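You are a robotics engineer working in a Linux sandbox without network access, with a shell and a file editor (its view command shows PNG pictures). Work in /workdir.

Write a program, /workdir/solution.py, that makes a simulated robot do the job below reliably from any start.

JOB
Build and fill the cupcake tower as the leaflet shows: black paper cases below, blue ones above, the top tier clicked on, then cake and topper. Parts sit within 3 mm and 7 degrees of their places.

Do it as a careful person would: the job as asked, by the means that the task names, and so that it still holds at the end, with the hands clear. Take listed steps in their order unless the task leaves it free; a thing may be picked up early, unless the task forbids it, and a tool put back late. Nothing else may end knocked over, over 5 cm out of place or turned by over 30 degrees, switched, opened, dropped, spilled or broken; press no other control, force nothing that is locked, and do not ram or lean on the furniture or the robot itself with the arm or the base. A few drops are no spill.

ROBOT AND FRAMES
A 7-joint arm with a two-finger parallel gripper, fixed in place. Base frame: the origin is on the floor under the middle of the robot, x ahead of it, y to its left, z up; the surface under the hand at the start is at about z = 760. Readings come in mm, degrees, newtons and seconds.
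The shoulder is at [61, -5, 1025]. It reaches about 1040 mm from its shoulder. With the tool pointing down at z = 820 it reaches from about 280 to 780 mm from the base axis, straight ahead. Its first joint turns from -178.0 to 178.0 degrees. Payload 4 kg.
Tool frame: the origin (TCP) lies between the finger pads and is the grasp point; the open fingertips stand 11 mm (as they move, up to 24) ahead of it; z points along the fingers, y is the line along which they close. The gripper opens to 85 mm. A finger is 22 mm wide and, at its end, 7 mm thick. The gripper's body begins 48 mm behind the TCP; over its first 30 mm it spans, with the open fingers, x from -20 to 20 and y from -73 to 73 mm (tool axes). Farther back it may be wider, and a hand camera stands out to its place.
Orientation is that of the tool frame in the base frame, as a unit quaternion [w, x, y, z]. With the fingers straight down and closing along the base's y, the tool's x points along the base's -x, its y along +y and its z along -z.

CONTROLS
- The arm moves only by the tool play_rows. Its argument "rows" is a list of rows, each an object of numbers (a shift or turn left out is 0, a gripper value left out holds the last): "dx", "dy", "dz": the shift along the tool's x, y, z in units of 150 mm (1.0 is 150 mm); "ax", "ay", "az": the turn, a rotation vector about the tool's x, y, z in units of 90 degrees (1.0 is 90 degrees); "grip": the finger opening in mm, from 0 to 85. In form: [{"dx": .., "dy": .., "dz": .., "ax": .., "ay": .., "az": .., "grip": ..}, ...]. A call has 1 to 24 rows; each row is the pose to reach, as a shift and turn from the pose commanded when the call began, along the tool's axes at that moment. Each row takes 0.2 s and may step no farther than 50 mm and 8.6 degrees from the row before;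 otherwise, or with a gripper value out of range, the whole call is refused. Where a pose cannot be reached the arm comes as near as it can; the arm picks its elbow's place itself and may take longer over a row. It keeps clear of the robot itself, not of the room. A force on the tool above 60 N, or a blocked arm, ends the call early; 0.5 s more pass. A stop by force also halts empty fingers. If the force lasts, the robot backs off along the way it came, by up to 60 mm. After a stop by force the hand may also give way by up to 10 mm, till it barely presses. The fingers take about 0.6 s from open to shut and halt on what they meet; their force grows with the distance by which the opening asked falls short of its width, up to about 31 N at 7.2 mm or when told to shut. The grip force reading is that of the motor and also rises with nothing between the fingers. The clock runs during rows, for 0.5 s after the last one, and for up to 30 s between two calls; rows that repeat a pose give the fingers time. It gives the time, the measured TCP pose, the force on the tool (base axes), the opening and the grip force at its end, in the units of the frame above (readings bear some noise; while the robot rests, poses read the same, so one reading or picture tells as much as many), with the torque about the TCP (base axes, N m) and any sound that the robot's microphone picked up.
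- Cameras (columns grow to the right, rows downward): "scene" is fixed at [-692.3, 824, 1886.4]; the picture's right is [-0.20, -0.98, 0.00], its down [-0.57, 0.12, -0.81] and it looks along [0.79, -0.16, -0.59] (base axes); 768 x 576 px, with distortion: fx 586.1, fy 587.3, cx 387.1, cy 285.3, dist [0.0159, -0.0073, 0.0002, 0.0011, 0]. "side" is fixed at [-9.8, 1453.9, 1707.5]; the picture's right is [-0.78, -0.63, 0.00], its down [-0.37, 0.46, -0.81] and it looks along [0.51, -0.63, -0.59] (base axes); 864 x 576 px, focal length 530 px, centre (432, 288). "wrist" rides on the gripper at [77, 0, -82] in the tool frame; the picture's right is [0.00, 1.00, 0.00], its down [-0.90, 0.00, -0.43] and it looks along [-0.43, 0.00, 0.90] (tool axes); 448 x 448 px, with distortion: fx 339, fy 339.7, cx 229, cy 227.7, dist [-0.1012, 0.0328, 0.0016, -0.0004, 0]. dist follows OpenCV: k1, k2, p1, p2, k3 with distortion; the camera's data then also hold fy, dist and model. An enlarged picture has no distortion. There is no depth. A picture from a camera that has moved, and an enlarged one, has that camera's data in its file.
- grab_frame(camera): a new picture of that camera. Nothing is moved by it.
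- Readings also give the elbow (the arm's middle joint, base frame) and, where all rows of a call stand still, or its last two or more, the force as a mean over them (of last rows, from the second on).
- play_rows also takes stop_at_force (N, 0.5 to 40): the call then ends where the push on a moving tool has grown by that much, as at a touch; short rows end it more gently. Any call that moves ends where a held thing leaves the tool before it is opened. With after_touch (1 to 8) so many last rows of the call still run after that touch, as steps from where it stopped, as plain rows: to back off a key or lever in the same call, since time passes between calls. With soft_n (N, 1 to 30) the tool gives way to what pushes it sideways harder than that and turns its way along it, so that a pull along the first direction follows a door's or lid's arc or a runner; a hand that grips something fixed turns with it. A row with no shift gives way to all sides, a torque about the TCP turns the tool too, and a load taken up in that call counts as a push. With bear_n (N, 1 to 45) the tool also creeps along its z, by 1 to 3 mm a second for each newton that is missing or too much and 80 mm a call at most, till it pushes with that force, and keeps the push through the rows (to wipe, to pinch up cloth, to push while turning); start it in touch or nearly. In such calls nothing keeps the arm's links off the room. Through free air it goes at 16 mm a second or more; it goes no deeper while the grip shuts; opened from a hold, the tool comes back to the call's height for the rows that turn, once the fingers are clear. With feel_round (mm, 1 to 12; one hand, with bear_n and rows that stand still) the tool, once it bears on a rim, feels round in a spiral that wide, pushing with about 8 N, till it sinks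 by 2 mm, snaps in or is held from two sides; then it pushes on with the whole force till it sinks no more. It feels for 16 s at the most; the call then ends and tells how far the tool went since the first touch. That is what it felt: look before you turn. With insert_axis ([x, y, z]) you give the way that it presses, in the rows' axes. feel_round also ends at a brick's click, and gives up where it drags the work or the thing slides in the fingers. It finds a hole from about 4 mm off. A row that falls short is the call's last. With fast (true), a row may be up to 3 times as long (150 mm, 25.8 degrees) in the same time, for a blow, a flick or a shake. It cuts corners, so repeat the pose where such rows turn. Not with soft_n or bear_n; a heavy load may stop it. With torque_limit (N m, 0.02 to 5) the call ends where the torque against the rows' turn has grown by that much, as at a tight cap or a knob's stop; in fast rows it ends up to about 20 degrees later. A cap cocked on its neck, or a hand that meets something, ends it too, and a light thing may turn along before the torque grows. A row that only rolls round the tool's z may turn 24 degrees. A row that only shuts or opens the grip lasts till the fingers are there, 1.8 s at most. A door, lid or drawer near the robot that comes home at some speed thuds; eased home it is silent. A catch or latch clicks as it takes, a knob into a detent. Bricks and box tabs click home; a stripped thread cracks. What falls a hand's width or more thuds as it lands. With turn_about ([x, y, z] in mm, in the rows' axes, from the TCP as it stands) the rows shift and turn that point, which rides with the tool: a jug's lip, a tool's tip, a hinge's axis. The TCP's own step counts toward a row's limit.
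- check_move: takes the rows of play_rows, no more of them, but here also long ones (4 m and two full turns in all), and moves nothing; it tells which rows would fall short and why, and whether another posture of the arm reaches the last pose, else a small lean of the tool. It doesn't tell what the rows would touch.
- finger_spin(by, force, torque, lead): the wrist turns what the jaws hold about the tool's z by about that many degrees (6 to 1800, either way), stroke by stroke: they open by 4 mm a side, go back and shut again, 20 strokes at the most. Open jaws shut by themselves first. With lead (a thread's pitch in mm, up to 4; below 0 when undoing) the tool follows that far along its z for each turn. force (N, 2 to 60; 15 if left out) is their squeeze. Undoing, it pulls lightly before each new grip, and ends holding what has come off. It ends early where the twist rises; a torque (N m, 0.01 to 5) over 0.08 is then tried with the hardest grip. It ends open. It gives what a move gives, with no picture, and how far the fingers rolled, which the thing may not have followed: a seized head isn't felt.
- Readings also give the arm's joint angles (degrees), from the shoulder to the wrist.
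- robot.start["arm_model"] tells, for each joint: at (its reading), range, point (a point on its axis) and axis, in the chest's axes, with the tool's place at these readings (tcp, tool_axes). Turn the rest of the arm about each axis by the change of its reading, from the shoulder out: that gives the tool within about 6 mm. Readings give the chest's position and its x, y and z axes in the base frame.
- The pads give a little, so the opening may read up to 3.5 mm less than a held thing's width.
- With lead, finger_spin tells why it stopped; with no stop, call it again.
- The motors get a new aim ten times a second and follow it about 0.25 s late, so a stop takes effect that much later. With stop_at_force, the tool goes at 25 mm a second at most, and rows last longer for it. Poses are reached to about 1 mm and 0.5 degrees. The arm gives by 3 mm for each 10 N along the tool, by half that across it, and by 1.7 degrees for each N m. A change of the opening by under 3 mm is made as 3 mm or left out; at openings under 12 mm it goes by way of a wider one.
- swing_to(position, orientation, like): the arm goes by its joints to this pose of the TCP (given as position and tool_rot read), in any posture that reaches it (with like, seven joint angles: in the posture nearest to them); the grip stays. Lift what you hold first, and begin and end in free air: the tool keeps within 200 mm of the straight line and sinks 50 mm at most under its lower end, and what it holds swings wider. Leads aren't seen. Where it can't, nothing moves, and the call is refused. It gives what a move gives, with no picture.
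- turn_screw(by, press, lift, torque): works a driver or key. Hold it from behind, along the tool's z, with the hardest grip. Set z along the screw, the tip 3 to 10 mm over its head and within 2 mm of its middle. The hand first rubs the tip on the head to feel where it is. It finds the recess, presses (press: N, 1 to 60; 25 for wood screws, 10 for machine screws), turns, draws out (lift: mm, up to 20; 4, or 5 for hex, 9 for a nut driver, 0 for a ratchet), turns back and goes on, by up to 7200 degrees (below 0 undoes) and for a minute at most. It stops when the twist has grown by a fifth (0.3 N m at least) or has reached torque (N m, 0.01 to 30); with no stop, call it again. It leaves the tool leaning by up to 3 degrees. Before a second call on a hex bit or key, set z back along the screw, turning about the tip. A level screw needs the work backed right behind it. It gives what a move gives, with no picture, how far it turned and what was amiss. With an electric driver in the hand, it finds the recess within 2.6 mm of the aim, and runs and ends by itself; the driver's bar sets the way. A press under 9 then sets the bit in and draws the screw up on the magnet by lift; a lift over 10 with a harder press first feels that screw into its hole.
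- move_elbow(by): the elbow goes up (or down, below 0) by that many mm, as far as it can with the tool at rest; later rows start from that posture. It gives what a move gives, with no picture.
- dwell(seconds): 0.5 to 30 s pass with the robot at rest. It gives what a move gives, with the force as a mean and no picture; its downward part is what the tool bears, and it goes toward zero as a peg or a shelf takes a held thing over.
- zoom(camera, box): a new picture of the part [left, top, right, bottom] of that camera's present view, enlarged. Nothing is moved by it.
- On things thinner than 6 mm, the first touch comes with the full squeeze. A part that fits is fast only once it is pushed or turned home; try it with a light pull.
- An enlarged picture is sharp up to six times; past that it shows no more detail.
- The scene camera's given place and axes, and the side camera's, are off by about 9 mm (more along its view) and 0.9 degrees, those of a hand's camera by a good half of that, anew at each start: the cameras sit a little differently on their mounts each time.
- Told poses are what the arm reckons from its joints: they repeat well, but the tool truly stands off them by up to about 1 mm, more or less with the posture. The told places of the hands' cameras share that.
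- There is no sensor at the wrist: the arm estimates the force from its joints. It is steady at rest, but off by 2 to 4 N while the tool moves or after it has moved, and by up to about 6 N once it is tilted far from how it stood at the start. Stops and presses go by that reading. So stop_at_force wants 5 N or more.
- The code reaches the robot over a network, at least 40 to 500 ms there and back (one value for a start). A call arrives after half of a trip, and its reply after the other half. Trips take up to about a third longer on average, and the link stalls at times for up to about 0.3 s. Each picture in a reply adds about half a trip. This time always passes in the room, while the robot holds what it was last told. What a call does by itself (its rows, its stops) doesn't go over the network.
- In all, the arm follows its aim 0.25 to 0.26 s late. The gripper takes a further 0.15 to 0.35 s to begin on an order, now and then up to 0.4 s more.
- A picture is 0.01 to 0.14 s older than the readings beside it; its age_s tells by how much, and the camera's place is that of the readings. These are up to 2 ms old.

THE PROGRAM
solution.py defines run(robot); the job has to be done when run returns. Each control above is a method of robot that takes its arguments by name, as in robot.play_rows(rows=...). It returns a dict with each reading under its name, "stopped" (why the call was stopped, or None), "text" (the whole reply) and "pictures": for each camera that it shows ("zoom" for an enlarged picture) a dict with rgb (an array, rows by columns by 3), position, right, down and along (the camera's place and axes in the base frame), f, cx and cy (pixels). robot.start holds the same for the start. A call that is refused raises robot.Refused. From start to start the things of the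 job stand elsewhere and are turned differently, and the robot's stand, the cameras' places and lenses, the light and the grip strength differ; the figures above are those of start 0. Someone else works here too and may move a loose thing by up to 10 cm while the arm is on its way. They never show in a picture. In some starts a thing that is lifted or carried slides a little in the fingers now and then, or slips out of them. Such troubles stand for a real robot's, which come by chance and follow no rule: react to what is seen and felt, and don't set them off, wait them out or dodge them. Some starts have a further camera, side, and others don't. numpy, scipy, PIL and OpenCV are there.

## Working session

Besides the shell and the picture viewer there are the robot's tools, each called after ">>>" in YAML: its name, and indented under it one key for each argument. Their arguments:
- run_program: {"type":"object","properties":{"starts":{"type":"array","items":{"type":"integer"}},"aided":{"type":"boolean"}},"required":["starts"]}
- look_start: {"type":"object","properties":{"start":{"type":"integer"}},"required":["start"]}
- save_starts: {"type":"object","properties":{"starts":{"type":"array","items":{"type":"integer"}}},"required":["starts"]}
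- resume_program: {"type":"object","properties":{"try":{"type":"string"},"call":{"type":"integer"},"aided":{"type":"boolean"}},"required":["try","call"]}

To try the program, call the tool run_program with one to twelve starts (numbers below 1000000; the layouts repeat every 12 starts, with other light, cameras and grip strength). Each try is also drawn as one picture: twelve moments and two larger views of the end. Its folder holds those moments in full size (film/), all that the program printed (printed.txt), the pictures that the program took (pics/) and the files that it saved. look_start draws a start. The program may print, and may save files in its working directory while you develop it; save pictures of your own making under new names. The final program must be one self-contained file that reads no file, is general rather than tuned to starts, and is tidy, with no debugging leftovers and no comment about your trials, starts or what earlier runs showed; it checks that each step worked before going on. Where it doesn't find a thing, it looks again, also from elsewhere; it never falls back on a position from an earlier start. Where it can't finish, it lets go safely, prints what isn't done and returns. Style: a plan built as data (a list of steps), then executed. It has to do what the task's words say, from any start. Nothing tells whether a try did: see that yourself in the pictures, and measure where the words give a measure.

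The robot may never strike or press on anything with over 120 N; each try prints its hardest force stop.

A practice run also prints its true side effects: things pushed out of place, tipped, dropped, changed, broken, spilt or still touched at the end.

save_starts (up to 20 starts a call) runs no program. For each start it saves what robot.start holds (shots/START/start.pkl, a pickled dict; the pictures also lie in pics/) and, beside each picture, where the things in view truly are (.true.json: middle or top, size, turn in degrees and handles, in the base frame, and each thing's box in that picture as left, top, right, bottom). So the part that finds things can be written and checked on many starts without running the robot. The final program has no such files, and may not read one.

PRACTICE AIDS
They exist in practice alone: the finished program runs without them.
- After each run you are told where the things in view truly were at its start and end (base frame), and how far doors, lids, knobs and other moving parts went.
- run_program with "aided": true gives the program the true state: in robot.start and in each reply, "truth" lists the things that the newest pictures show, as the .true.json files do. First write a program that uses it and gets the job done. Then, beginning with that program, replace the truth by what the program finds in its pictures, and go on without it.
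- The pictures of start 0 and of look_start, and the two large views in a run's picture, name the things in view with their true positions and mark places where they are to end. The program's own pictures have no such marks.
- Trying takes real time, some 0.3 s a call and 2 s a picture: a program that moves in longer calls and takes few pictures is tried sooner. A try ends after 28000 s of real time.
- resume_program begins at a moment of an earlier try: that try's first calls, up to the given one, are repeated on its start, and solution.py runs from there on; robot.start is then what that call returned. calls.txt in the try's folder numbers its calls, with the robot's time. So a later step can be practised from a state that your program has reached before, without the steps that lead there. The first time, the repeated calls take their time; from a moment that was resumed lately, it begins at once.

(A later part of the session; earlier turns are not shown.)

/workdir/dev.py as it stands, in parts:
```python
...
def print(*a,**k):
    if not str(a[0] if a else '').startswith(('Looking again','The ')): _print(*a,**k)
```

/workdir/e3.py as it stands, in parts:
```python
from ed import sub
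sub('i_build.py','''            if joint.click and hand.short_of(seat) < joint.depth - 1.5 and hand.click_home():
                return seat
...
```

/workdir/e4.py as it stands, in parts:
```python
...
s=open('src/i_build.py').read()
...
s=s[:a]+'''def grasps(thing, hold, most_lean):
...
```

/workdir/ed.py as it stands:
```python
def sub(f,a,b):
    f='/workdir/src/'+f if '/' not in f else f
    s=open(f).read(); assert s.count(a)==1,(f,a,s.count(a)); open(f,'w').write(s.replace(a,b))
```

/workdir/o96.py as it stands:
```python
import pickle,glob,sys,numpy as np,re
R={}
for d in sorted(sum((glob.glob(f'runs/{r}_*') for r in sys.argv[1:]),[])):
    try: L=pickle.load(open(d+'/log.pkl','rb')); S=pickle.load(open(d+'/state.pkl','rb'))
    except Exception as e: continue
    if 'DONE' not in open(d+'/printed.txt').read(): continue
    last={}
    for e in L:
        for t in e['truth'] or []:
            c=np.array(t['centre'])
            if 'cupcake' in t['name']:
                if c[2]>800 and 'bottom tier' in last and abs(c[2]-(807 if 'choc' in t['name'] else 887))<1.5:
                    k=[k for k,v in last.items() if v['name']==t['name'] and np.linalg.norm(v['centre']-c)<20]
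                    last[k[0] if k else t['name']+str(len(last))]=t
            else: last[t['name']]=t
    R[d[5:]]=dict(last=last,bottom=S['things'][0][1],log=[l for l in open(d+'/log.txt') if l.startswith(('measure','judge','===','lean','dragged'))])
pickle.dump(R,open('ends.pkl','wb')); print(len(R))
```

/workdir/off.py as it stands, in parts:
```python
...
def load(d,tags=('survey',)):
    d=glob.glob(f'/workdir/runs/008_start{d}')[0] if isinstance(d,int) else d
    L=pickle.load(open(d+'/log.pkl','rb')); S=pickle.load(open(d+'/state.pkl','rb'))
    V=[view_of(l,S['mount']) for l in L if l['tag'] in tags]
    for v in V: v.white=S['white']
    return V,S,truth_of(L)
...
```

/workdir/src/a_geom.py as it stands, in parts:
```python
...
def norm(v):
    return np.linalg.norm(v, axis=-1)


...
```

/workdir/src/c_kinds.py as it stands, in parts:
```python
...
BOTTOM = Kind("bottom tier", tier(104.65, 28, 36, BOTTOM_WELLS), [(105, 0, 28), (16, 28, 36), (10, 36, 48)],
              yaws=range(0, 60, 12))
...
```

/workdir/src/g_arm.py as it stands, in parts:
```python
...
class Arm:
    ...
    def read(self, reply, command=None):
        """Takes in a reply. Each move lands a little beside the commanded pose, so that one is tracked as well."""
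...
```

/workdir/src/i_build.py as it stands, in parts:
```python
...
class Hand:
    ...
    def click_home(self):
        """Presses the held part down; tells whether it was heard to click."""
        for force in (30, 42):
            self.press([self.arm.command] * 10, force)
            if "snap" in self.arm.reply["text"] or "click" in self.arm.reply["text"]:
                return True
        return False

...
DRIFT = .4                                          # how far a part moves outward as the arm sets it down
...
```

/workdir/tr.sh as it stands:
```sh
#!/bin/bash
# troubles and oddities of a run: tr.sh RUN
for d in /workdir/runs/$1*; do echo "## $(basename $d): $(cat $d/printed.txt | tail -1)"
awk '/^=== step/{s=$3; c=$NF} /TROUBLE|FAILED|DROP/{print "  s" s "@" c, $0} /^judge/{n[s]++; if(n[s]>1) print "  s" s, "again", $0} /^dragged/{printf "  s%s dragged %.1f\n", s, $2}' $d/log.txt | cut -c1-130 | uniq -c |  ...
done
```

>>> run_program:
  starts: [340,341,342,343,344,345,347,348,349,382,386,387]
  aided: true

```text
start 340: the program ran to its end; ended at 983 s after 468 calls; force stops 0; side effects: none; picture: runs/069_start340/film.png
truly, at the start (base frame, mm): bottom tier middle [463.0, 449.0, 784.0], turned -46.0 degrees; mini chocolate cupcake middle [180.0, 664.0, 793.0], turned -127.0 degrees; mini chocolate cupcake middle [296.0, 666.0, 793.0], turned -44.0 degrees; mini chocolate cupcake middle [196.0, 526.0, 793.0], turned -66.0 degrees; mini chocolate cupcake middle [341.0, 593.0, 793.0], turned 49.0 degrees; mini chocolate cupcake middle [39.0, 670.0, 793.0], turned -10.0 degrees; mini chocolate cupcake middle [127.0, 620.0, 793.0], turned -139.0 degrees; mini vanilla cupcake middle [243.0, 721.0, 793.0], turned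 -69.0 degrees; mini vanilla cupcake middle [136.0, 723.0, 793.0], turned -32.0 degrees; mini vanilla cupcake middle [272.0, 563.0, 793.0], turned -15.0 degrees; mini vanilla cupcake middle [280.0, 438.0, 781.0], turned 38.0 degrees; red banded pillar middle [486.0, 231.0, 806.0], turned -179.0 degrees; blue banded pillar middle [542.0, 194.0, 804.0], turned -36.0 degrees; middle tier middle [631.0, 269.0, 787.0], turned -43.0 degrees; little iced cake middle [608.0, 87.0, 791.0], turned -23.0 degrees; life ring topper middle [691.0, 59.0, 804.0], turned -43.0 degrees
truly, at the end (base frame, mm): bottom tier middle [463.0, 449.0, 784.0], turned -46.0 degrees; mini chocolate cupcake middle [389.0, 431.0, 807.0], turned -47.0 degrees; mini chocolate cupcake middle [441.0, 376.0, 807.0], turned -47.0 degrees; mini chocolate cupcake middle [410.0, 503.0, 807.0], turned -47.0 degrees; mini chocolate cupcake middle [485.0, 522.0, 807.0], turned -48.0 degrees; mini chocolate cupcake middle [515.0, 394.0, 807.0], turned -44.0 degrees; mini chocolate cupcake middle [536.0, 466.0, 807.0], turned -47.0 degrees; mini vanilla cupcake middle [462.0, 398.0, 887.0], turned -47.0 degrees; mini vanilla cupcake middle [412.0, 450.0, 887.0], turned -47.0 degrees; mini vanilla cupcake middle [464.0, 501.0, 887.0], turned -46.0 degrees; mini vanilla cupcake middle [514.0, 448.0, 887.0], turned -46.0 degrees; red banded pillar middle [463.0, 449.0, 833.0], turned -135.0 degrees; blue banded pillar middle [463.0, 449.0, 917.0], turned -46.0 degrees; middle tier middle [463.0, 449.0, 876.0], turned -46.0 degrees; little iced cake middle [463.0, 449.0, 986.0], turned -24.0 degrees; life ring topper middle [463.0, 450.0, 1023.0], turned -46.0 degrees
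DONE

start 341: the program ran to its end; ended at 874 s after 456 calls; force stops 0; side effects: none; picture: runs/069_start341/film.png
truly, at the start (base frame, mm): bottom tier middle [388.0, 460.0, 784.0], turned -51.0 degrees; mini chocolate cupcake middle [-22.0, 694.0, 793.0], turned -89.0 degrees; mini chocolate cupcake middle [205.0, 669.0, 793.0], turned -44.0 degrees; mini chocolate cupcake middle [79.0, 642.0, 793.0], turned 56.0 degrees; mini chocolate cupcake middle [199.0, 551.0, 793.0], turned -178.0 degrees; mini chocolate cupcake middle [46.0, 729.0, 793.0], turned -61.0 degrees; mini chocolate cupcake middle [95.0, 564.0, 793.0], turned -36.0 degrees; mini vanilla cupcake middle [152.0, 724.0, 793.0], turned -69.0 degrees; mini vanilla cupcake middle [21.0, 599.0, 793.0], turned 67.0 degrees; mini vanilla cupcake middle [150.0, 616.0, 793.0], turned -65.0 degrees; mini vanilla cupcake middle [142.0, 498.0, 793.0], turned 70.0 degrees; red banded pillar middle [493.0, 157.0, 806.0], turned 129.0 degrees; blue banded pillar middle [627.0, 172.0, 804.0], turned -100.0 degrees; middle tier middle [553.0, 279.0, 787.0], turned -45.0 degrees; little iced cake middle [412.0, 227.0, 791.0], turned 49.0 degrees; life ring topper middle [605.0, 67.0, 804.0], turned -45.0 degrees
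truly, at the end (base frame, mm): bottom tier middle [388.0, 460.0, 784.0], turned -51.0 degrees; mini chocolate cupcake middle [313.0, 447.0, 807.0], turned -50.0 degrees; mini chocolate cupcake middle [415.0, 531.0, 807.0], turned -50.0 degrees; mini chocolate cupcake middle [436.0, 402.0, 807.0], turned -49.0 degrees; mini chocolate cupcake middle [463.0, 473.0, 807.0], turned -52.0 degrees; mini chocolate cupcake middle [360.0, 389.0, 807.0], turned -50.0 degrees; mini chocolate cupcake middle [340.0, 519.0, 807.0], turned -51.0 degrees; mini vanilla cupcake middle [393.0, 511.0, 887.0], turned -49.0 degrees; mini vanilla cupcake middle [384.0, 408.0, 887.0], turned -49.0 degrees; mini vanilla cupcake middle [441.0, 455.0, 887.0], turned -50.0 degrees; mini vanilla cupcake middle [338.0, 465.0, 887.0], turned -50.0 degrees; red banded pillar middle [388.0, 460.0, 833.0], turned -140.0 degrees; blue banded pillar middle [389.0, 460.0, 917.0], turned -49.0 degrees; middle tier middle [389.0, 460.0, 876.0], turned 40.0 degrees; little iced cake middle [389.0, 459.0, 986.0], turned 43.0 degrees; life ring topper middle [390.0, 459.0, 1023.0], turned -50.0 degrees
DONE

start 342: the program ran to its end; ended at 791 s after 437 calls; force stops 0; side effects: none; picture: runs/069_start342/film.png
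truly, at the start (base frame, mm): bottom tier middle [347.0, 477.0, 784.0], turned -122.0 degrees; mini chocolate cupcake middle [80.0, 810.0, 793.0], turned -77.0 degrees; mini chocolate cupcake middle [192.0, 707.0, 793.0], turned -40.0 degrees; mini chocolate cupcake middle [85.0, 702.0, 793.0], turned -73.0 degrees; mini chocolate cupcake middle [215.0, 618.0, 793.0], turned 131.0 degrees; mini chocolate cupcake middle [-14.0, 675.0, 793.0], turned -11.0 degrees; mini chocolate cupcake middle [64.0, 567.0, 793.0], turned 70.0 degrees; mini vanilla cupcake middle [136.0, 759.0, 793.0], turned -65.0 degrees; mini vanilla cupcake middle [0.0, 780.0, 793.0], turned -161.0 degrees; mini vanilla cupcake middle [117.0, 624.0, 793.0], turned 32.0 degrees; mini vanilla cupcake middle [158.0, 544.0, 793.0], turned 53.0 degrees; red banded pillar middle [395.0, 253.0, 806.0], turned -46.0 degrees; blue banded pillar middle [430.0, 200.0, 804.0], turned 106.0 degrees; middle tier middle [516.0, 307.0, 787.0], turned -46.0 degrees; little iced cake middle [487.0, 161.0, 791.0], turned -136.0 degrees; life ring topper middle [563.0, 94.0, 804.0], turned -46.0 degrees
truly, at the end (base frame, mm): bottom tier middle [347.0, 477.0, 784.0], turned -122.0 degrees; mini chocolate cupcake middle [271.0, 480.0, 807.0], turned -122.0 degrees; mini chocolate cupcake middle [312.0, 544.0, 807.0], turned -123.0 degrees; mini chocolate cupcake middle [388.0, 542.0, 807.0], turned -122.0 degrees; mini chocolate cupcake middle [423.0, 475.0, 807.0], turned -121.0 degrees; mini chocolate cupcake middle [307.0, 413.0, 807.0], turned -121.0 degrees; mini chocolate cupcake middle [383.0, 410.0, 807.0], turned -122.0 degrees; mini vanilla cupcake middle [398.0, 491.0, 887.0], turned -122.0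 degrees; mini vanilla cupcake middle [360.0, 428.0, 887.0], turned -122.0 degrees; mini vanilla cupcake middle [336.0, 528.0, 887.0], turned -119.0 degrees; mini vanilla cupcake middle [298.0, 466.0, 887.0], turned -122.0 degrees; red banded pillar middle [348.0, 478.0, 833.0], turned -32.0 degrees; blue banded pillar middle [348.0, 478.0, 917.0], turned 58.0 degrees; middle tier middle [348.0, 478.0, 876.0], turned -32.0 degrees; little iced cake middle [348.0, 478.0, 986.0], turned -137.0 degrees; life ring topper middle [347.0, 476.0, 1023.0], turned 58.0 degrees
DONE

start 343: the program ran to its end; ended at 913 s after 425 calls; force stops 0; side effects: none; picture: runs/069_start343/film.png
truly, at the start (base frame, mm): bottom tier middle [525.0, 10.0, 784.0], turned -92.0 degrees; mini chocolate cupcake middle [591.0, 419.0, 793.0], turned -125.0 degrees; mini chocolate cupcake middle [591.0, 267.0, 793.0], turned -88.0 degrees; mini chocolate cupcake middle [407.0, 459.0, 793.0], turned 169.0 degrees; mini chocolate cupcake middle [538.0, 193.0, 793.0], turned 91.0 degrees; mini chocolate cupcake middle [408.0, 373.0, 793.0], turned 5.0 degrees; mini chocolate cupcake middle [429.0, 282.0, 793.0], turned 1.0 degrees; mini vanilla cupcake middle [505.0, 367.0, 793.0], turned 173.0 degrees; mini vanilla cupcake middle [513.0, 440.0, 793.0], turned 118.0 degrees; mini vanilla cupcake middle [515.0, 267.0, 793.0], turned -109.0 degrees; mini vanilla cupcake middle [434.0, 164.0, 793.0], turned 10.0 degrees; red banded pillar middle [426.0, -185.0, 806.0], turned 127.0 degrees; blue banded pillar middle [413.0, -256.0, 804.0], turned 61.0 degrees; middle tier middle [537.0, -225.0, 787.0], turned -93.0 degrees; little iced cake middle [445.0, -333.0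, 791.0], turned -93.0 degrees; life ring topper middle [415.0, -405.0, 804.0], turned -93.0 degrees
truly, at the end (base frame, mm): bottom tier middle [525.0, 10.0, 784.0], turned -92.0 degrees; mini chocolate cupcake middle [458.0, -25.0, 807.0], turned -93.0 degrees; mini chocolate cupcake middle [528.0, 87.0, 807.0], turned -92.0 degrees; mini chocolate cupcake middle [593.0, 47.0, 807.0], turned -93.0 degrees; mini chocolate cupcake middle [523.0, -65.0, 807.0], turned -92.0 degrees; mini chocolate cupcake middle [461.0, 51.0, 807.0], turned -92.0 degrees; mini chocolate cupcake middle [590.0, -30.0, 807.0], turned -92.0 degrees; mini vanilla cupcake middle [488.0, -24.0, 887.0], turned -91.0 degrees; mini vanilla cupcake middle [563.0, 45.0, 887.0], turned -92.0 degrees; mini vanilla cupcake middle [491.0, 48.0, 887.0], turned -91.0 degrees; mini vanilla cupcake middle [560.0, -29.0, 887.0], turned -92.0 degrees; red banded pillar middle [525.0, 10.0, 833.0], turned 178.0 degrees; blue banded pillar middle [526.0, 10.0, 917.0], turned 87.0 degrees; middle tier middle [525.0, 10.0, 876.0], turned -93.0 degrees; little iced cake middle [526.0, 10.0, 986.0], turned -95.0 degrees; life ring topper middle [525.0, 8.0, 1023.0], turned -91.0 degrees
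DONE

start 344: the program ran to its end; ended at 935 s after 499 calls; force stops 0; side effects: none; picture: runs/069_start344/film.png
truly, at the start (base frame, mm): bottom tier middle [444.0, 476.0, 784.0], turned -47.0 degrees; mini chocolate cupcake middle [192.0, 785.0, 793.0], turned -80.0 degrees; mini chocolate cupcake middle [300.0, 678.0, 793.0], turned -43.0 degrees; mini chocolate cupcake middle [184.0, 667.0, 793.0], turned -110.0 degrees; mini chocolate cupcake middle [298.0, 557.0, 793.0], turned 45.0 degrees; mini chocolate cupcake middle [65.0, 687.0, 793.0], turned 47.0 degrees; mini chocolate cupcake middle [140.0, 564.0, 793.0], turned -72.0 degrees; mini vanilla cupcake middle [246.0, 731.0, 793.0], turned -68.0 degrees; mini vanilla cupcake middle [138.0, 731.0, 793.0], turned -31.0 degrees; mini vanilla cupcake middle [246.0, 624.0, 793.0], turned -64.0 degrees; mini vanilla cupcake middle [246.0, 516.0, 793.0], turned -27.0 degrees; red banded pillar middle [566.0, 144.0, 806.0], turned -87.0 degrees; blue banded pillar middle [757.0, 61.0, 776.0], turned -134.0 degrees; middle tier middle [599.0, 295.0, 787.0], turned -45.0 degrees; little iced cake middle [648.0, 155.0, 791.0], turned 134.0 degrees; life ring topper middle [650.0, 83.0, 804.0], turned -45.0 degrees
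truly, at the end (base frame, mm): bottom tier middle [444.0, 476.0, 784.0], turned -47.0 degrees; mini chocolate cupcake middle [422.0, 404.0, 807.0], turned -47.0 degrees; mini chocolate cupcake middle [370.0, 460.0, 807.0], turned -48.0 degrees; mini chocolate cupcake middle [467.0, 548.0, 807.0], turned -48.0 degrees; mini chocolate cupcake middle [392.0, 532.0, 807.0], turned -45.0 degrees; mini chocolate cupcake middle [496.0, 421.0, 807.0], turned -49.0 degrees; mini chocolate cupcake middle [519.0, 493.0, 807.0], turned -47.0 degrees; mini vanilla cupcake middle [497.0, 475.0, 887.0], turned -47.0 degrees; mini vanilla cupcake middle [445.0, 425.0, 887.0], turned -48.0 degrees; mini vanilla cupcake middle [394.0, 476.0, 887.0], turned -48.0 degrees; mini vanilla cupcake middle [444.0, 528.0, 887.0], turned -46.0 degrees; red banded pillar middle [445.0, 476.0, 833.0], turned -46.0 degrees; blue banded pillar middle [445.0, 477.0, 917.0], turned -136.0 degrees; middle tier middle [445.0, 476.0, 876.0], turned -46.0 degrees; little iced cake middle [445.0, 476.0, 986.0], turned 131.0 degrees; life ring topper middle [444.0, 476.0, 1023.0], turned -47.0 degrees
DONE

start 345: the program ran to its end; ended at 938 s after 477 calls; force stops 0; side effects: none; picture: runs/069_start345/film.png
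truly, at the start (base frame, mm): bottom tier middle [446.0, 415.0, 784.0], turned -45.0 degrees; mini chocolate cupcake middle [122.0, 746.0, 793.0], turned -79.0 degrees; mini chocolate cupcake middle [232.0, 640.0, 793.0], turned -42.0 degrees; mini chocolate cupcake middle [80.0, 581.0, 793.0], turned -17.0 degrees; mini chocolate cupcake middle [301.0, 548.0, 793.0], turned 37.0 degrees; mini chocolate cupcake middle [17.0, 636.0, 793.0], turned -71.0 degrees; mini chocolate cupcake middle [127.0, 531.0, 793.0], turned -34.0 degrees; mini vanilla cupcake middle [127.0, 638.0, 793.0], turned -171.0 degrees; mini vanilla cupcake middle [43.0, 703.0, 793.0], turned -129.0 degrees; mini vanilla cupcake middle [179.0, 586.0, 793.0], turned -63.0 degrees; mini vanilla cupcake middle [228.0, 406.0, 781.0], turned -175.0 degrees; red banded pillar middle [460.0, 162.0, 806.0], turned 102.0 degrees; blue banded pillar middle [533.0, 130.0, 804.0], turned -42.0 degrees; middle tier middle [601.0, 235.0, 787.0], turned -42.0 degrees; little iced cake middle [595.0, 64.0, 791.0], turned 171.0 degrees; life ring topper middle [663.0, 26.0, 804.0], turned -42.0 degrees
truly, at the end (base frame, mm): bottom tier middle [446.0, 415.0, 784.0], turned -45.0 degrees; mini chocolate cupcake middle [427.0, 342.0, 807.0], turned -46.0 degrees; mini chocolate cupcake middle [467.0, 488.0, 807.0], turned -45.0 degrees; mini chocolate cupcake middle [392.0, 469.0, 807.0], turned -46.0 degrees; mini chocolate cupcake middle [499.0, 361.0, 807.0], turned -44.0 degrees; mini chocolate cupcake middle [520.0, 434.0, 807.0], turned -45.0 degrees; mini chocolate cupcake middle [373.0, 396.0, 807.0], turned -45.0 degrees; mini vanilla cupcake middle [447.0, 466.0, 887.0], turned -45.0 degrees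; mini vanilla cupcake middle [447.0, 364.0, 887.0], turned -46.0 degrees; mini vanilla cupcake middle [396.0, 414.0, 887.0], turned -44.0 degrees; mini vanilla cupcake middle [498.0, 415.0, 887.0], turned -44.0 degrees; red banded pillar middle [447.0, 415.0, 833.0], turned 135.0 degrees; blue banded pillar middle [447.0, 415.0, 917.0], turned -136.0 degrees; middle tier middle [447.0, 415.0, 876.0], turned -45.0 degrees; little iced cake middle [447.0, 415.0, 986.0], turned 171.0 degrees; life ring topper middle [448.0, 416.0, 1023.0], turned -45.0 degrees
DONE

start 347: the program ran to its end; ended at 811 s after 441 calls; force stops 0; side effects: none; picture: runs/069_start347/film.png
truly, at the start (base frame, mm): bottom tier middle [492.0, 429.0, 784.0], turned -43.0 degrees; mini chocolate cupcake middle [227.0, 750.0, 793.0], turned -80.0 degrees; mini chocolate cupcake middle [335.0, 642.0, 793.0], turned -43.0 degrees; mini chocolate cupcake middle [227.0, 642.0, 793.0], turned -76.0 degrees; mini chocolate cupcake middle [165.0, 565.0, 793.0], turned 39.0 degrees; mini chocolate cupcake middle [100.0, 603.0, 793.0], turned 114.0 degrees; mini chocolate cupcake middle [224.0, 479.0, 793.0], turned 30.0 degrees; mini vanilla cupcake middle [298.0, 448.0, 793.0], turned -50.0 degrees; mini vanilla cupcake middle [174.0, 696.0, 793.0], turned -31.0 degrees; mini vanilla cupcake middle [281.0, 588.0, 793.0], turned -64.0 degrees; mini vanilla cupcake middle [336.0, 519.0, 793.0], turned 171.0 degrees; red banded pillar middle [461.0, 260.0, 776.0], turned -132.0 degrees; blue banded pillar middle [577.0, 120.0, 804.0], turned 175.0 degrees; middle tier middle [652.0, 255.0, 787.0], turned -43.0 degrees; little iced cake middle [676.0, 114.0, 791.0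], turned -43.0 degrees; life ring topper middle [712.0, 45.0, 804.0], turned -43.0 degrees
truly, at the end (base frame, mm): bottom tier middle [492.0, 429.0, 784.0], turned -43.0 degrees; mini chocolate cupcake middle [475.0, 355.0, 807.0], turned -43.0 degrees; mini chocolate cupcake middle [419.0, 406.0, 807.0], turned -43.0 degrees; mini chocolate cupcake middle [547.0, 377.0, 807.0], turned -42.0 degrees; mini chocolate cupcake middle [435.0, 480.0, 807.0], turned -44.0 degrees; mini chocolate cupcake middle [564.0, 451.0, 807.0], turned -44.0 degrees; mini chocolate cupcake middle [508.0, 503.0, 807.0], turned -43.0 degrees; mini vanilla cupcake middle [439.0, 428.0, 887.0], turned -43.0 degrees; mini vanilla cupcake middle [543.0, 429.0, 887.0], turned -44.0 degrees; mini vanilla cupcake middle [491.0, 378.0, 887.0], turned -44.0 degrees; mini vanilla cupcake middle [491.0, 480.0, 887.0], turned -44.0 degrees; red banded pillar middle [492.0, 429.0, 833.0], turned -44.0 degrees; blue banded pillar middle [492.0, 429.0, 917.0], turned -135.0 degrees; middle tier middle [491.0, 429.0, 876.0], turned -44.0 degrees; little iced cake middle [492.0, 429.0, 986.0], turned -40.0 degrees; life ring topper middle [492.0, 429.0, 1023.0], turned -43.0 degrees
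DONE

start 348: the program ran to its end; ended at 833 s after 444 calls; force stops 0; side effects: none; picture: runs/069_start348/film.png
truly, at the start (base frame, mm): bottom tier middle [424.0, 473.0, 784.0], turned -43.0 degrees; mini chocolate cupcake middle [163.0, 811.0, 793.0], turned -79.0 degrees; mini chocolate cupcake middle [272.0, 705.0, 793.0], turned -42.0 degrees; mini chocolate cupcake middle [119.0, 661.0, 793.0], turned -17.0 degrees; mini chocolate cupcake middle [297.0, 603.0, 793.0], turned 36.0 degrees; mini chocolate cupcake middle [26.0, 704.0, 793.0], turned 47.0 degrees; mini chocolate cupcake middle [166.0, 596.0, 793.0], turned -34.0 degrees; mini vanilla cupcake middle [218.0, 758.0, 793.0], turned -67.0 degrees; mini vanilla cupcake middle [110.0, 756.0, 793.0], turned -30.0 degrees; mini vanilla cupcake middle [219.0, 650.0, 793.0], turned -63.0 degrees; mini vanilla cupcake middle [196.0, 523.0, 793.0], turned 65.0 degrees; red banded pillar middle [537.0, 206.0, 806.0], turned 37.0 degrees; blue banded pillar middle [409.0, 278.0, 795.0], turned 32.0 degrees; middle tier middle [605.0, 307.0, 787.0], turned -46.0 degrees; little iced cake middle [583.0, 139.0, 791.0], turned 9.0 degrees; life ring topper middle [654.0, 94.0, 804.0], turned -46.0 degrees
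truly, at the end (base frame, mm): bottom tier middle [424.0, 473.0, 784.0], turned -43.0 degrees; mini chocolate cupcake middle [408.0, 398.0, 807.0], turned -43.0 degrees; mini chocolate cupcake middle [352.0, 450.0, 807.0], turned -43.0 degrees; mini chocolate cupcake middle [480.0, 422.0, 807.0], turned -43.0 degrees; mini chocolate cupcake middle [496.0, 495.0, 807.0], turned -39.0 degrees; mini chocolate cupcake middle [369.0, 524.0, 807.0], turned -43.0 degrees; mini chocolate cupcake middle [440.0, 547.0, 807.0], turned -43.0 degrees; mini vanilla cupcake middle [476.0, 475.0, 887.0], turned -44.0 degrees; mini vanilla cupcake middle [428.0, 422.0, 887.0], turned -43.0 degrees; mini vanilla cupcake middle [421.0, 523.0, 887.0], turned -42.0 degrees; mini vanilla cupcake middle [373.0, 470.0, 887.0], turned -43.0 degrees; red banded pillar middle [424.0, 472.0, 833.0], turned 137.0 degrees; blue banded pillar middle [424.0, 473.0, 917.0], turned 137.0 degrees; middle tier middle [424.0, 472.0, 876.0], turned -42.0 degrees; little iced cake middle [425.0, 472.0, 986.0], turned 13.0 degrees; life ring topper middle [425.0, 474.0, 1023.0], turned -42.0 degrees
DONE

start 349: the program ran to its end; ended at 972 s after 473 calls; force stops 0; side effects: none; picture: runs/069_start349/film.png
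truly, at the start (base frame, mm): bottom tier middle [438.0, 496.0, 784.0], turned -46.0 degrees; mini chocolate cupcake middle [314.0, 622.0, 793.0], turned -50.0 degrees; mini chocolate cupcake middle [271.0, 695.0, 793.0], turned -48.0 degrees; mini chocolate cupcake middle [164.0, 703.0, 793.0], turned -81.0 degrees; mini chocolate cupcake middle [262.0, 588.0, 793.0], turned -44.0 degrees; mini chocolate cupcake middle [52.0, 690.0, 793.0], turned 85.0 degrees; mini chocolate cupcake middle [113.0, 616.0, 793.0], turned 156.0 degrees; mini vanilla cupcake middle [222.0, 753.0, 793.0], turned -73.0 degrees; mini vanilla cupcake middle [136.0, 819.0, 793.0], turned -89.0 degrees; mini vanilla cupcake middle [213.0, 645.0, 793.0], turned -69.0 degrees; mini vanilla cupcake middle [208.0, 501.0, 793.0], turned 170.0 degrees; red banded pillar middle [456.0, 244.0, 806.0], turned 88.0 degrees; blue banded pillar middle [525.0, 205.0, 804.0], turned -43.0 degrees; middle tier middle [595.0, 310.0, 787.0], turned -43.0 degrees; little iced cake middle [570.0, 129.0, 791.0], turned 106.0 degrees; life ring topper middle [655.0, 100.0, 804.0], turned -43.0 degrees
truly, at the end (base frame, mm): bottom tier middle [438.0, 496.0, 784.0], turned -46.0 degrees; mini chocolate cupcake middle [458.0, 570.0, 807.0], turned -45.0 degrees; mini chocolate cupcake middle [417.0, 423.0, 807.0], turned -46.0 degrees; mini chocolate cupcake middle [365.0, 478.0, 807.0], turned -46.0 degrees; mini chocolate cupcake middle [511.0, 515.0, 807.0], turned -47.0 degrees; mini chocolate cupcake middle [384.0, 550.0, 807.0], turned -49.0 degrees; mini chocolate cupcake middle [492.0, 442.0, 807.0], turned -46.0 degrees; mini vanilla cupcake middle [438.0, 444.0, 887.0], turned -45.0 degrees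; mini vanilla cupcake middle [490.0, 496.0, 887.0], turned -45.0 degrees; mini vanilla cupcake middle [387.0, 496.0, 887.0], turned -48.0 degrees; mini vanilla cupcake middle [439.0, 548.0, 887.0], turned -46.0 degrees; red banded pillar middle [439.0, 496.0, 833.0], turned 135.0 degrees; blue banded pillar middle [439.0, 496.0, 917.0], turned 43.0 degrees; middle tier middle [439.0, 496.0, 876.0], turned -46.0 degrees; little iced cake middle [439.0, 495.0, 986.0], turned 109.0 degrees; life ring topper middle [441.0, 494.0, 1023.0], turned -46.0 degrees
DONE

start 382: the program ran to its end; ended at 840 s after 444 calls; force stops 0; side effects: none; picture: runs/069_start382/film.png
truly, at the start (base frame, mm): bottom tier middle [507.0, 418.0, 784.0], turned -49.0 degrees; mini chocolate cupcake middle [178.0, 728.0, 793.0], turned 6.0 degrees; mini chocolate cupcake middle [326.0, 634.0, 793.0], turned -40.0 degrees; mini chocolate cupcake middle [219.0, 627.0, 793.0], turned -73.0 degrees; mini chocolate cupcake middle [362.0, 518.0, 793.0], turned -106.0 degrees; mini chocolate cupcake middle [153.0, 585.0, 793.0], turned -166.0 degrees; mini chocolate cupcake middle [210.0, 505.0, 793.0], turned 73.0 degrees; mini vanilla cupcake middle [269.0, 684.0, 793.0], turned -65.0 degrees; mini vanilla cupcake middle [36.0, 664.0, 781.0], turned 55.0 degrees; mini vanilla cupcake middle [275.0, 577.0, 793.0], turned -61.0 degrees; mini vanilla cupcake middle [297.0, 456.0, 793.0], turned -72.0 degrees; red banded pillar middle [543.0, 197.0, 806.0], turned -45.0 degrees; blue banded pillar middle [593.0, 115.0, 804.0], turned 135.0 degrees; middle tier middle [663.0, 252.0, 787.0], turned -45.0 degrees; little iced cake middle [655.0, 78.0, 791.0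], turned -147.0 degrees; life ring topper middle [714.0, 40.0, 804.0], turned -45.0 degrees
truly, at the end (base frame, mm): bottom tier middle [507.0, 418.0, 784.0], turned -49.0 degrees; mini chocolate cupcake middle [483.0, 346.0, 807.0], turned -50.0 degrees; mini chocolate cupcake middle [532.0, 490.0, 807.0], turned -49.0 degrees; mini chocolate cupcake middle [433.0, 403.0, 807.0], turned -48.0 degrees; mini chocolate cupcake middle [557.0, 361.0, 807.0], turned -49.0 degrees; mini chocolate cupcake middle [582.0, 434.0, 807.0], turned -49.0 degrees; mini chocolate cupcake middle [457.0, 475.0, 807.0], turned -50.0 degrees; mini vanilla cupcake middle [507.0, 367.0, 887.0], turned -47.0 degrees; mini vanilla cupcake middle [559.0, 419.0, 887.0], turned -48.0 degrees; mini vanilla cupcake middle [456.0, 418.0, 887.0], turned -47.0 degrees; mini vanilla cupcake middle [508.0, 470.0, 887.0], turned -47.0 degrees; red banded pillar middle [507.0, 418.0, 833.0], turned 43.0 degrees; blue banded pillar middle [507.0, 419.0, 917.0], turned -132.0 degrees; middle tier middle [507.0, 419.0, 876.0], turned -45.0 degrees; little iced cake middle [507.0, 419.0, 986.0], turned -150.0 degrees; life ring topper middle [506.0, 421.0, 1023.0], turned -48.0 degrees
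DONE

start 386: the program ran to its end; ended at 1007 s after 504 calls; force stops 0; side effects: none; picture: runs/069_start386/film.png
truly, at the start (base frame, mm): bottom tier middle [492.0, 411.0, 784.0], turned -43.0 degrees; mini chocolate cupcake middle [177.0, 581.0, 793.0], turned -140.0 degrees; mini chocolate cupcake middle [329.0, 623.0, 793.0], turned 144.0 degrees; mini chocolate cupcake middle [227.0, 642.0, 793.0], turned -76.0 degrees; mini chocolate cupcake middle [369.0, 539.0, 793.0], turned 13.0 degrees; mini chocolate cupcake middle [75.0, 629.0, 793.0], turned 81.0 degrees; mini chocolate cupcake middle [227.0, 535.0, 793.0], turned -35.0 degrees; mini vanilla cupcake middle [281.0, 696.0, 793.0], turned -68.0 degrees; mini vanilla cupcake middle [146.0, 788.0, 781.0], turned 88.0 degrees; mini vanilla cupcake middle [123.0, 701.0, 793.0], turned -157.0 degrees; mini vanilla cupcake middle [323.0, 470.0, 793.0], turned -29.0 degrees; red banded pillar middle [541.0, 192.0, 806.0], turned 51.0 degrees; blue banded pillar middle [605.0, 123.0, 804.0], turned -48.0 degrees; middle tier middle [685.0, 220.0, 787.0], turned -48.0 degrees; little iced cake middle [695.0, 78.0, 791.0], turned -48.0 degrees; life ring topper middle [724.0, 5.0, 804.0], turned -48.0 degrees
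truly, at the end (base frame, mm): bottom tier middle [492.0, 411.0, 784.0], turned -43.0 degrees; mini chocolate cupcake middle [419.0, 390.0, 807.0], turned -44.0 degrees; mini chocolate cupcake middle [547.0, 359.0, 807.0], turned -42.0 degrees; mini chocolate cupcake middle [474.0, 337.0, 807.0], turned -43.0 degrees; mini chocolate cupcake middle [436.0, 464.0, 807.0], turned -42.0 degrees; mini chocolate cupcake middle [565.0, 434.0, 807.0], turned -44.0 degrees; mini chocolate cupcake middle [509.0, 486.0, 807.0], turned -45.0 degrees; mini vanilla cupcake middle [494.0, 360.0, 887.0], turned -44.0 degrees; mini vanilla cupcake middle [544.0, 412.0, 887.0], turned -43.0 degrees; mini vanilla cupcake middle [441.0, 410.0, 887.0], turned -43.0 degrees; mini vanilla cupcake middle [491.0, 463.0, 887.0], turned -43.0 degrees; red banded pillar middle [492.0, 411.0, 833.0], turned 48.0 degrees; blue banded pillar middle [493.0, 412.0, 917.0], turned -132.0 degrees; middle tier middle [493.0, 411.0, 876.0], turned -44.0 degrees; little iced cake middle [492.0, 412.0, 986.0], turned -47.0 degrees; life ring topper middle [491.0, 412.0, 1023.0], turned -43.0 degrees
DONE

start 387: the program ran to its end; ended at 1089 s after 549 calls; force stops 0; side effects: none; picture: runs/069_start387/film.png
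truly, at the start (base frame, mm): bottom tier middle [366.0, 477.0, 784.0], turned -44.0 degrees; mini chocolate cupcake middle [100.0, 807.0, 793.0], turned -84.0 degrees; mini chocolate cupcake middle [198.0, 692.0, 793.0], turned -47.0 degrees; mini chocolate cupcake middle [28.0, 654.0, 793.0], turned 17.0 degrees; mini chocolate cupcake middle [190.0, 585.0, 793.0], turned -43.0 degrees; mini chocolate cupcake middle [-53.0, 787.0, 781.0], turned -138.0 degrees; mini chocolate cupcake middle [83.0, 593.0, 793.0], turned -39.0 degrees; mini vanilla cupcake middle [149.0, 749.0, 793.0], turned -72.0 degrees; mini vanilla cupcake middle [70.0, 727.0, 793.0], turned -153.0 degrees; mini vanilla cupcake middle [141.0, 642.0, 793.0], turned -68.0 degrees; mini vanilla cupcake middle [157.0, 508.0, 793.0], turned -52.0 degrees; red banded pillar middle [406.0, 250.0, 806.0], turned 46.0 degrees; blue banded pillar middle [448.0, 222.0, 804.0], turned -45.0 degrees; middle tier middle [521.0, 323.0, 787.0], turned -45.0 degrees; little iced cake middle [475.0, 132.0, 788.0], turned 95.0 degrees; life ring topper middle [573.0, 111.0, 804.0], turned -45.0 degrees
truly, at the end (base frame, mm): bottom tier middle [366.0, 477.0, 784.0], turned -44.0 degrees; mini chocolate cupcake middle [293.0, 455.0, 807.0], turned -45.0 degrees; mini chocolate cupcake middle [312.0, 530.0, 807.0], turned -44.0 degrees; mini chocolate cupcake middle [420.0, 424.0, 807.0], turned -39.0 degrees; mini chocolate cupcake middle [439.0, 499.0, 807.0], turned -43.0 degrees; mini chocolate cupcake middle [347.0, 403.0, 807.0], turned -44.0 degrees; mini chocolate cupcake middle [384.0, 550.0, 807.0], turned -43.0 degrees; mini vanilla cupcake middle [366.0, 426.0, 887.0], turned -44.0 degrees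; mini vanilla cupcake middle [418.0, 477.0, 887.0], turned -46.0 degrees; mini vanilla cupcake middle [367.0, 530.0, 887.0], turned -44.0 degrees; mini vanilla cupcake middle [315.0, 478.0, 887.0], turned -45.0 degrees; red banded pillar middle [366.0, 477.0, 833.0], turned -46.0 degrees; blue banded pillar middle [367.0, 477.0, 917.0], turned 42.0 degrees; middle tier middle [367.0, 477.0, 876.0], turned -46.0 degrees; little iced cake middle [366.0, 477.0, 986.0], turned 6.0 degrees; life ring topper middle [367.0, 478.0, 1023.0], turned -44.0 degrees
DONE
```

```bash
cd /workdir; python3 o96.py 069 && python3 o97.py; ./tr.sh 069 | grep -v "dragged" | grep -B1 "^s\|^[0-9]"; for d in runs/069*; do echo $(basename $d) $(grep -c "lean back" $d/log.txt) $(grep "^measure topper" $d/log.txt | tail -3 | grep -o " t[0-9.]* " | tr -d '\n') $(grep dragged $d/log.txt | awk '{printf "%.1f ",$2}'); done
```

```text
12
red banded pillar - parent       n 12 mean [ 0.21 -0.27] sd [0.52 0.34] max 1.4 >2.5: 0 >=3: 0
red banded pillar - root         n 12 mean [ 0.21 -0.27] sd [0.52 0.34] max 1.4 >2.5: 0 >=3: 0
middle tier - parent             n 12 mean [ 0.15 -0.08] sd [0.39 0.49] max 1.0 >2.5: 0 >=3: 0
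middle tier - root               n 12 mean [ 0.36 -0.35] sd [0.6  0.56] max 1.4 >2.5: 0 >=3: 0
blue banded pillar - parent      n 12 mean [0.33 0.1 ] sd [0.4  0.37] max 1.0 >2.5: 0 >=3: 0
blue banded pillar - root        n 12 mean [ 0.69 -0.25] sd [0.51 0.46] max 1.4 >2.5: 0 >=3: 0
little iced cake - parent        n 12 mean [-0.32 -0.14] sd [0.36 0.58] max 1.4 >2.5: 0 >=3: 0
little iced cake - root          n 12 mean [ 0.37 -0.39] sd [0.52 0.73] max 1.4 >2.5: 0 >=3: 0
life ring topper - parent        n 12 mean [ 0.18 -0.  ] sd [1.1  1.19] max 2.2 >2.5: 0 >=3: 0
life ring topper - root          n 12 mean [ 0.55 -0.39] sd [0.81 1.63] max 3.6 >2.5: 2 >=3: 2
yaw                              n 12 mean [0.17 0.  ] sd [1.46 0.  ] max 4.0 >2.5: 1 >=3: 1
choc                             n 72 mean [0.07 0.13] sd [0.66 0.64] max 1.6 >2.5: 0 >=3: 0
van - parent                     n 48 mean [0.08 0.06] sd [0.76 0.81] max 2.4 >2.5: 0 >=3: 0
van - root                       n 48 mean [ 0.44 -0.29] sd [1.3  1.28] max 4.6 >2.5: 7 >=3: 5
told bottom - true               n 12 mean [ 0.47 -0.19] sd [0.38 0.59] max 1.5 >2.5: 0 >=3: 0
## 069_start344: DONE
s10 again judge [-1.1 -0.1  1.9] turn 1.5
## 069_start345: DONE
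s7@178 TROUBLE the cupcake in a black case is no longer where it was
--
## 069_start348: DONE
s4 again judge [-0.7 -0.   0.7] turn 1.4
## 069_start349: DONE
s3@88 TROUBLE the cupcake in a black case is no longer where it was
--
## 069_start387: DONE
s7 again judge [-1.1  0.2  0.5] turn 1.5
069_start340 1 t4.2 t3.8 t2.3 -2.0 -1.6 0.0
069_start341 1 t4.4 t4.0 t2.5 -0.0
069_start342 0 t4.0 t3.1 t2.6 0.4
069_start343 0 t4.3 t5.1 t3.6 -2.8 -1.1
069_start344 2 t5.0 t5.1 t3.2 1.1
069_start345 0 t3.1 t3.5 t3.0 -0.2
069_start347 0 t3.3 t2.8 t0.4 -1.6 -1.2 -0.4
069_start348 0 t3.0 t3.9 t3.7 0.1
069_start349 1 t4.3 t4.9 t3.5 -0.2
069_start382 0 t3.8 t3.2 t3.6 1.0
069_start386 0 t3.0 t2.6 t2.9 -0.4
069_start387 1 t5.7 t5.1 t2.9 -1.6 -0.9
```

```bash
cd /workdir && d=runs/069_start382 && awk '/=== step 8 /,/=== step 10 /' $d/log.txt | grep -v "check_move" | grep "^measure\|^judge\|^twist\|^rock\|^dragged\|^short\|===\|^load" | cut -c1-140; grep "^measure middle" $d/log.txt | tail -6 | cut -c1-120; grep "^measure bottom" $d/log.txt | cut -c1-120 | tail -3
```

```text
=== step 8 middle tier call 196
measure middle tier [663.1 251.8 768.4] y45.0 t0.2 d [-0.5  0.1 -0. ] [ 0.  -0.2  0. ] met 0.81 rate 0.96
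load middle tier [ 0.5 -0.6 36.8] y104.9 t179.8 d [ 0.2 -0.5  0.5] [0.1 0.  0.1] met 0.74 rate 0.00
load middle tier [-0.1 -0.1 39. ] y104.7 t179.6 d [-0.4 -0.1  2.8] [ 0.3  0.1 -0.1] met 0.55 rate 0.00
load middle tier [ 0.5 -0.6 36.8] y104.9 t179.8 d [ 0.2 -0.5  0.5] [0.1 0.  0.1] met 0.74 rate 0.00
measure bottom tier [507.7 418.2 759.6] y-48.6 t0.1 d [0. 0. 0.] [-0. -0.  0.] met nan rate 0.37
short -0.8439679305633945
measure middle tier [507.7 418.2 857.3] y41.4 t0.2 d [ 0.3  0.3 -0.2] [-0.  -0.2 -0.1] met 0.85 rate 0.98
judge [-0.1  0.  -0.2] turn 0.2
=== step 9 blue banded pillar call 216
measure anded pillar [592.8 113.9 768.5] y0.0 t0.1 d [-0.2  0.4  0.1] [-0.  -0.1 -0. ] met 0.99 rate 0.98
load anded pillar [-1.  -0.1 63.9] y-89.9 t179.5 d [-0.3 -0.   0.2] [-0.  -0.3 -0. ] met 0.84 rate 0.00
measure middle tier [507.3 418.4 857.4] y41.4 t0.1 d [-0.4  0.2 -0.1] [ 0.1 -0.1  0. ] met 0.83 rate 0.91
short 11.974128127117979
twist 8 12.074139052593296
twist 16 12.073811780735923
twist 24 12.07308023879807
twist 32 10.87650605012584
twist 40 10.17382291616559
twist 48 5.7775927392445965
short -0.02611743128738908
measure middle tier [506.9 418.2 857.3] y42.4 t0.2 d [-0.4 -0.2 -0.1] [-0. -0.  1.] met 0.84 rate 0.82
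dragged 0.9731195566038764
measure anded pillar [507.3 418.3 881.5] y41.4 t0.4 d [0.3 0.2 0. ] [ 0.4 -0.1  0. ] met 0.97 rate 0.99
judge [ 0.3 -0.   0.2] turn 0.4
=== step 10 cupcake in a blue case call 245
measure middle tier [506.9 418.2 857.3] y42.4 t0.2 d [-0.4 -0.2 -0.1] [-0. -0.  1.] met 0.84 rate 0.82
measure middle tier [507.1 418.  857.4] y42.4 t0.2 d [ 0.2 -0.2  0.1] [ 0. -0. -0.] met 0.87 rate 0.00
measure middle tier [507.5 418.2 857.7] y42.5 t0.2 d [0.4 0.2 0.3] [-0.   0.   0.2] met 0.84 rate 0.77
measure middle tier [507.2 418.2 857.5] y42.5 t0.2 d [-0.3  0.1 -0.2] [-0.   0.  -0.1] met 0.84 rate 0.00
measure middle tier [507.3 418.4 857.4] y42.5 t0.2 d [ 0.1  0.1 -0. ] [0. 0. 0.] met 0.87 rate 0.57
measure middle tier [507.3 418.4 857.4] y42.5 t0.2 d [ 0. -0.  0.] [-0.  0. -0.] met nan rate 0.14
measure bottom tier [507.7 418.  759.6] y-48.5 t0.1 d [-0.2 -0.   0.1] [-0.1 -0.  -0. ] met 0.91 rate 0.40
measure bottom tier [507.7 418.2 759.6] y-48.6 t0.1 d [ 0.   0.2 -0.1] [ 0.  -0.  -0.1] met 0.98 rate 0.31
measure bottom tier [507.7 418.2 759.6] y-48.6 t0.1 d [0. 0. 0.] [-0. -0.  0.] met nan rate 0.37
```

```bash
cd /workdir && cp ends.pkl ends_069.pkl && cat > o102.py <<'E'
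import pickle,numpy as np,re
E=dict(pickle.load(open('ends_old.pkl','rb')),**pickle.load(open('ends_069.pkl','rb')))
w=lambda a:(a+45)%90-45
A=[]
num=lambda s:np.array([float(x) for x in s.replace(',',' ').split()])
for n,r in E.items():
    l=r['last']; txt=open('runs/'+n+'/log.txt').read()
    by=float(re.findall(r'measure bottom tier \[[^\]]*\] y([-\d.]+)',txt)[-1]); my=float(re.findall(r'measure middle tier \[[^\]]*\] y([-\d.]+)',txt)[-1])
    blk=txt.split('=== step 14')[1].split('=== step')[0].split('\n')
    i=[i for i,x in enumerate(blk) if 'bear_n' in x]
    ax=num(re.search(r"insert_axis': \[([^\]]*)\]",blk[i[0]]).group(1)); lean=np.degrees(np.arccos(ax[2]))
    pos=lambda x:num(re.search(r'\[([^\]]*)\] j',x).group(1))
    a=pos([x for x in blk[:i[0]] if ' play ' in x][-1]); b=pos(blk[i[-1]]); u=a[:2]-[61,-5]; u/=np.linalg.norm(u)
    seen,true=w(my-by),w(l['middle tier']['yaw']-l['bottom tier']['yaw'])
    A.append((seen,true,lean,(b-a)[:2]@u,np.cross(np.r_[u,0],b-a)[2],(b-a)[2],len(i)))
    if abs(true)>=2: print(n,np.round(A[-1],1))
A=np.array(A); print('seen sd %.2f true sd %.2f change sd %.2f (rounding .41)'%(A[:,0].std(),A[:,1].std(),(A[:,1]-A[:,0]).std()))
for lo,hi in((0,5),(5,14),(14,30)):
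    B=A[(A[:,2]>=lo)&(A[:,2]<hi)]; print('lean',lo,hi,len(B),'change sd %.2f'%(B[:,1]-B[:,0]).std(),'move',B[:,3:6].mean(0).round(1),B[:,3:6].std(0).round(1))
E
python3 o102.py; awk '/=== step 14 /,/=== step 15 /' runs/069_start382/log.txt | grep -A7 "base" | cut -c1-330
```

```text
039_start1008 [ 1.4  2.   0.1  1.  -0.5 -3.6  1. ]
046_start301 [ 0.8  2.  11.1  1.5 -0.7 -6.1  1. ]
046_start303 [ 2.2  3.   0.1  1.6  0.8 -4.   1. ]
056_start401 [ 1.7  2.  18.3  2.1 -1.  -4.3  1. ]
056_start422 [-0.1 -2.  11.5  3.3 -0.6 -7.2  1. ]
060_start328 [-0.8 -2.  10.8  2.1 -0.3 -6.1  1. ]
065_start346 [ 0.9  3.  10.5  3.  -1.2 -4.8  1. ]
065_start358 [-0.1  2.  10.8  2.6 -0.9 -5.7  1. ]
065_start370 [ 0.4  2.  10.8  2.3 -0.9 -6.2  1. ]
069_start382 [ 1.1  4.  10.7  2.8 -0.6 -4.   1. ]
069_start387 [-2.  -2.   0.1  1.1  0.2 -4.9  1. ]
seen sd 0.81 true sd 1.09 change sd 0.78 (rounding .41)
lean 0 5 22 change sd 0.54 move [ 1.2  0.  -4.1] [0.4 0.6 0.7]
lean 5 14 52 change sd 0.91 move [ 2.  -0.3 -6.1] [0.6 0.4 1. ]
lean 14 30 8 change sd 0.23 move [ 1.7 -0.2 -4.9] [0.7 0.5 0.3]
  #379 pic 92 base [0, 0, 448, 448]
measure middle tier [507.3 418.4 857.4] y42.5 t0.2 d [ 0. -0.  0.] [-0.  0. -0.] met nan rate 0.14
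  #380 play 2  {'stop_at_force': 8} 715.0 [504.7, 418.8, 1006.8] j [40, 38, -13, 62, 15, 73, -42] F [-0.1, 1.7, 2.4] o 12.9 42.7  
  #381 play 2  {'stop_at_force': 6} 716.1 [504.4, 418.3, 995.9] j [40, 38, -13, 64, 15, 71, -42] F [0.1, 0.9, 5.9] o 12.9 43.0  
short 1.13674118966685
  #382 play 10  {'bear_n': 30, 'insert_axis': [-0.1863971892788781, 0.0035723745695707756, 0.9824679770704329]} 718.8 [506.8, 419.8, 991.9] j [40, 37, -12, 66, 15, 68, -43] F [-0.5, -1.7, 27.8] o 12.9 42.8  ['mean force: [-0.42, -1.1, 23.95]', 'heard: snap']
  #383 play 4 g=25.0  721.2 [507.6, 419.9, 991.4] j [40, 38, -12, 65, 15, 68, -42] F [0.8, 0.7, 2.3] o 25.2 0.1  ['mean force: [0.64, 0.39, 2.55]']
  #384 play 7   723.2 [491.0, 414.8, 1044.7] j [41, 35, -12, 60, 14, 77, -41] F [1.2, -0.5, 1.0] o 25.2 0.2  
```

```bash
cd /workdir
cat resume.py; python3 - <<'E'
from ed import sub
sub('i_build.py','''        for force in (30, 42):
''','''        for force in (10, 14, 18, 24, 30, 42):
''')
E
python3 resume.py 069_start382 14 'LAST=14'
```

```text
# python3 resume.py RUN STEP [extra python line]: builds a solution.py that goes on from that step; prints the call number
import sys,glob,pickle,base64,zlib,subprocess
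d=glob.glob(f'/workdir/runs/{sys.argv[1]}*')[0]; i=int(sys.argv[2]); S=pickle.load(open(d+'/snaps.pkl','rb'))[i]
open('/tmp/res.py','w').write('RESUME=%r\n'%base64.b64encode(zlib.compress(pickle.dumps((i,S))))+'\n'.join(sys.argv[3:])+'\n')
subprocess.run(['python3','/workdir/build.py','/workdir/dev.py','/workdir/exp7.py','/tmp/res.py']); print(d,'call',S['n'])
/workdir/runs/069_start382 call 368
```

>>> resume_program:
  try: "069_start382"
  call: 368
  aided: true

```text
start 382: the program ran to its end; ended at 738 s after 23 calls; force stops 0; side effects: none; picture: runs/070_start382/film.png
truly, at the start (base frame, mm): bottom tier middle [507.0, 418.0, 784.0], turned -49.0 degrees; mini chocolate cupcake middle [178.0, 728.0, 793.0], turned 6.0 degrees; mini chocolate cupcake middle [326.0, 634.0, 793.0], turned -40.0 degrees; mini chocolate cupcake middle [219.0, 627.0, 793.0], turned -73.0 degrees; mini chocolate cupcake middle [362.0, 518.0, 793.0], turned -106.0 degrees; mini chocolate cupcake middle [153.0, 585.0, 793.0], turned -166.0 degrees; mini chocolate cupcake middle [210.0, 505.0, 793.0], turned 73.0 degrees; mini vanilla cupcake middle [269.0, 684.0, 793.0], turned -65.0 degrees; mini vanilla cupcake middle [36.0, 664.0, 781.0], turned 55.0 degrees; mini vanilla cupcake middle [275.0, 577.0, 793.0], turned -61.0 degrees; mini vanilla cupcake middle [297.0, 456.0, 793.0], turned -72.0 degrees; red banded pillar middle [543.0, 197.0, 806.0], turned -45.0 degrees; blue banded pillar middle [593.0, 115.0, 804.0], turned 135.0 degrees; middle tier middle [663.0, 252.0, 787.0], turned -45.0 degrees; little iced cake middle [655.0, 78.0, 791.0], turned -147.0 degrees; life ring topper middle [714.0, 40.0, 804.0], turned -45.0 degrees
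truly, at the end (base frame, mm): bottom tier middle [507.0, 418.0, 784.0], turned -49.0 degrees; mini chocolate cupcake middle [483.0, 346.0, 807.0], turned -50.0 degrees; mini chocolate cupcake middle [532.0, 490.0, 807.0], turned -49.0 degrees; mini chocolate cupcake middle [433.0, 403.0, 807.0], turned -48.0 degrees; mini chocolate cupcake middle [557.0, 361.0, 807.0], turned -49.0 degrees; mini chocolate cupcake middle [582.0, 434.0, 807.0], turned -49.0 degrees; mini chocolate cupcake middle [457.0, 475.0, 807.0], turned -50.0 degrees; mini vanilla cupcake middle [506.0, 367.0, 887.0], turned -48.0 degrees; mini vanilla cupcake middle [559.0, 418.0, 887.0], turned -49.0 degrees; mini vanilla cupcake middle [456.0, 419.0, 887.0], turned -48.0 degrees; mini vanilla cupcake middle [509.0, 470.0, 887.0], turned -48.0 degrees; red banded pillar middle [507.0, 418.0, 833.0], turned 43.0 degrees; blue banded pillar middle [507.0, 419.0, 917.0], turned -134.0 degrees; middle tier middle [507.0, 419.0, 876.0], turned -46.0 degrees; little iced cake middle [655.0, 78.0, 791.0], turned -147.0 degrees; life ring topper middle [714.0, 41.0, 804.0], turned -45.0 degrees
DONE
```

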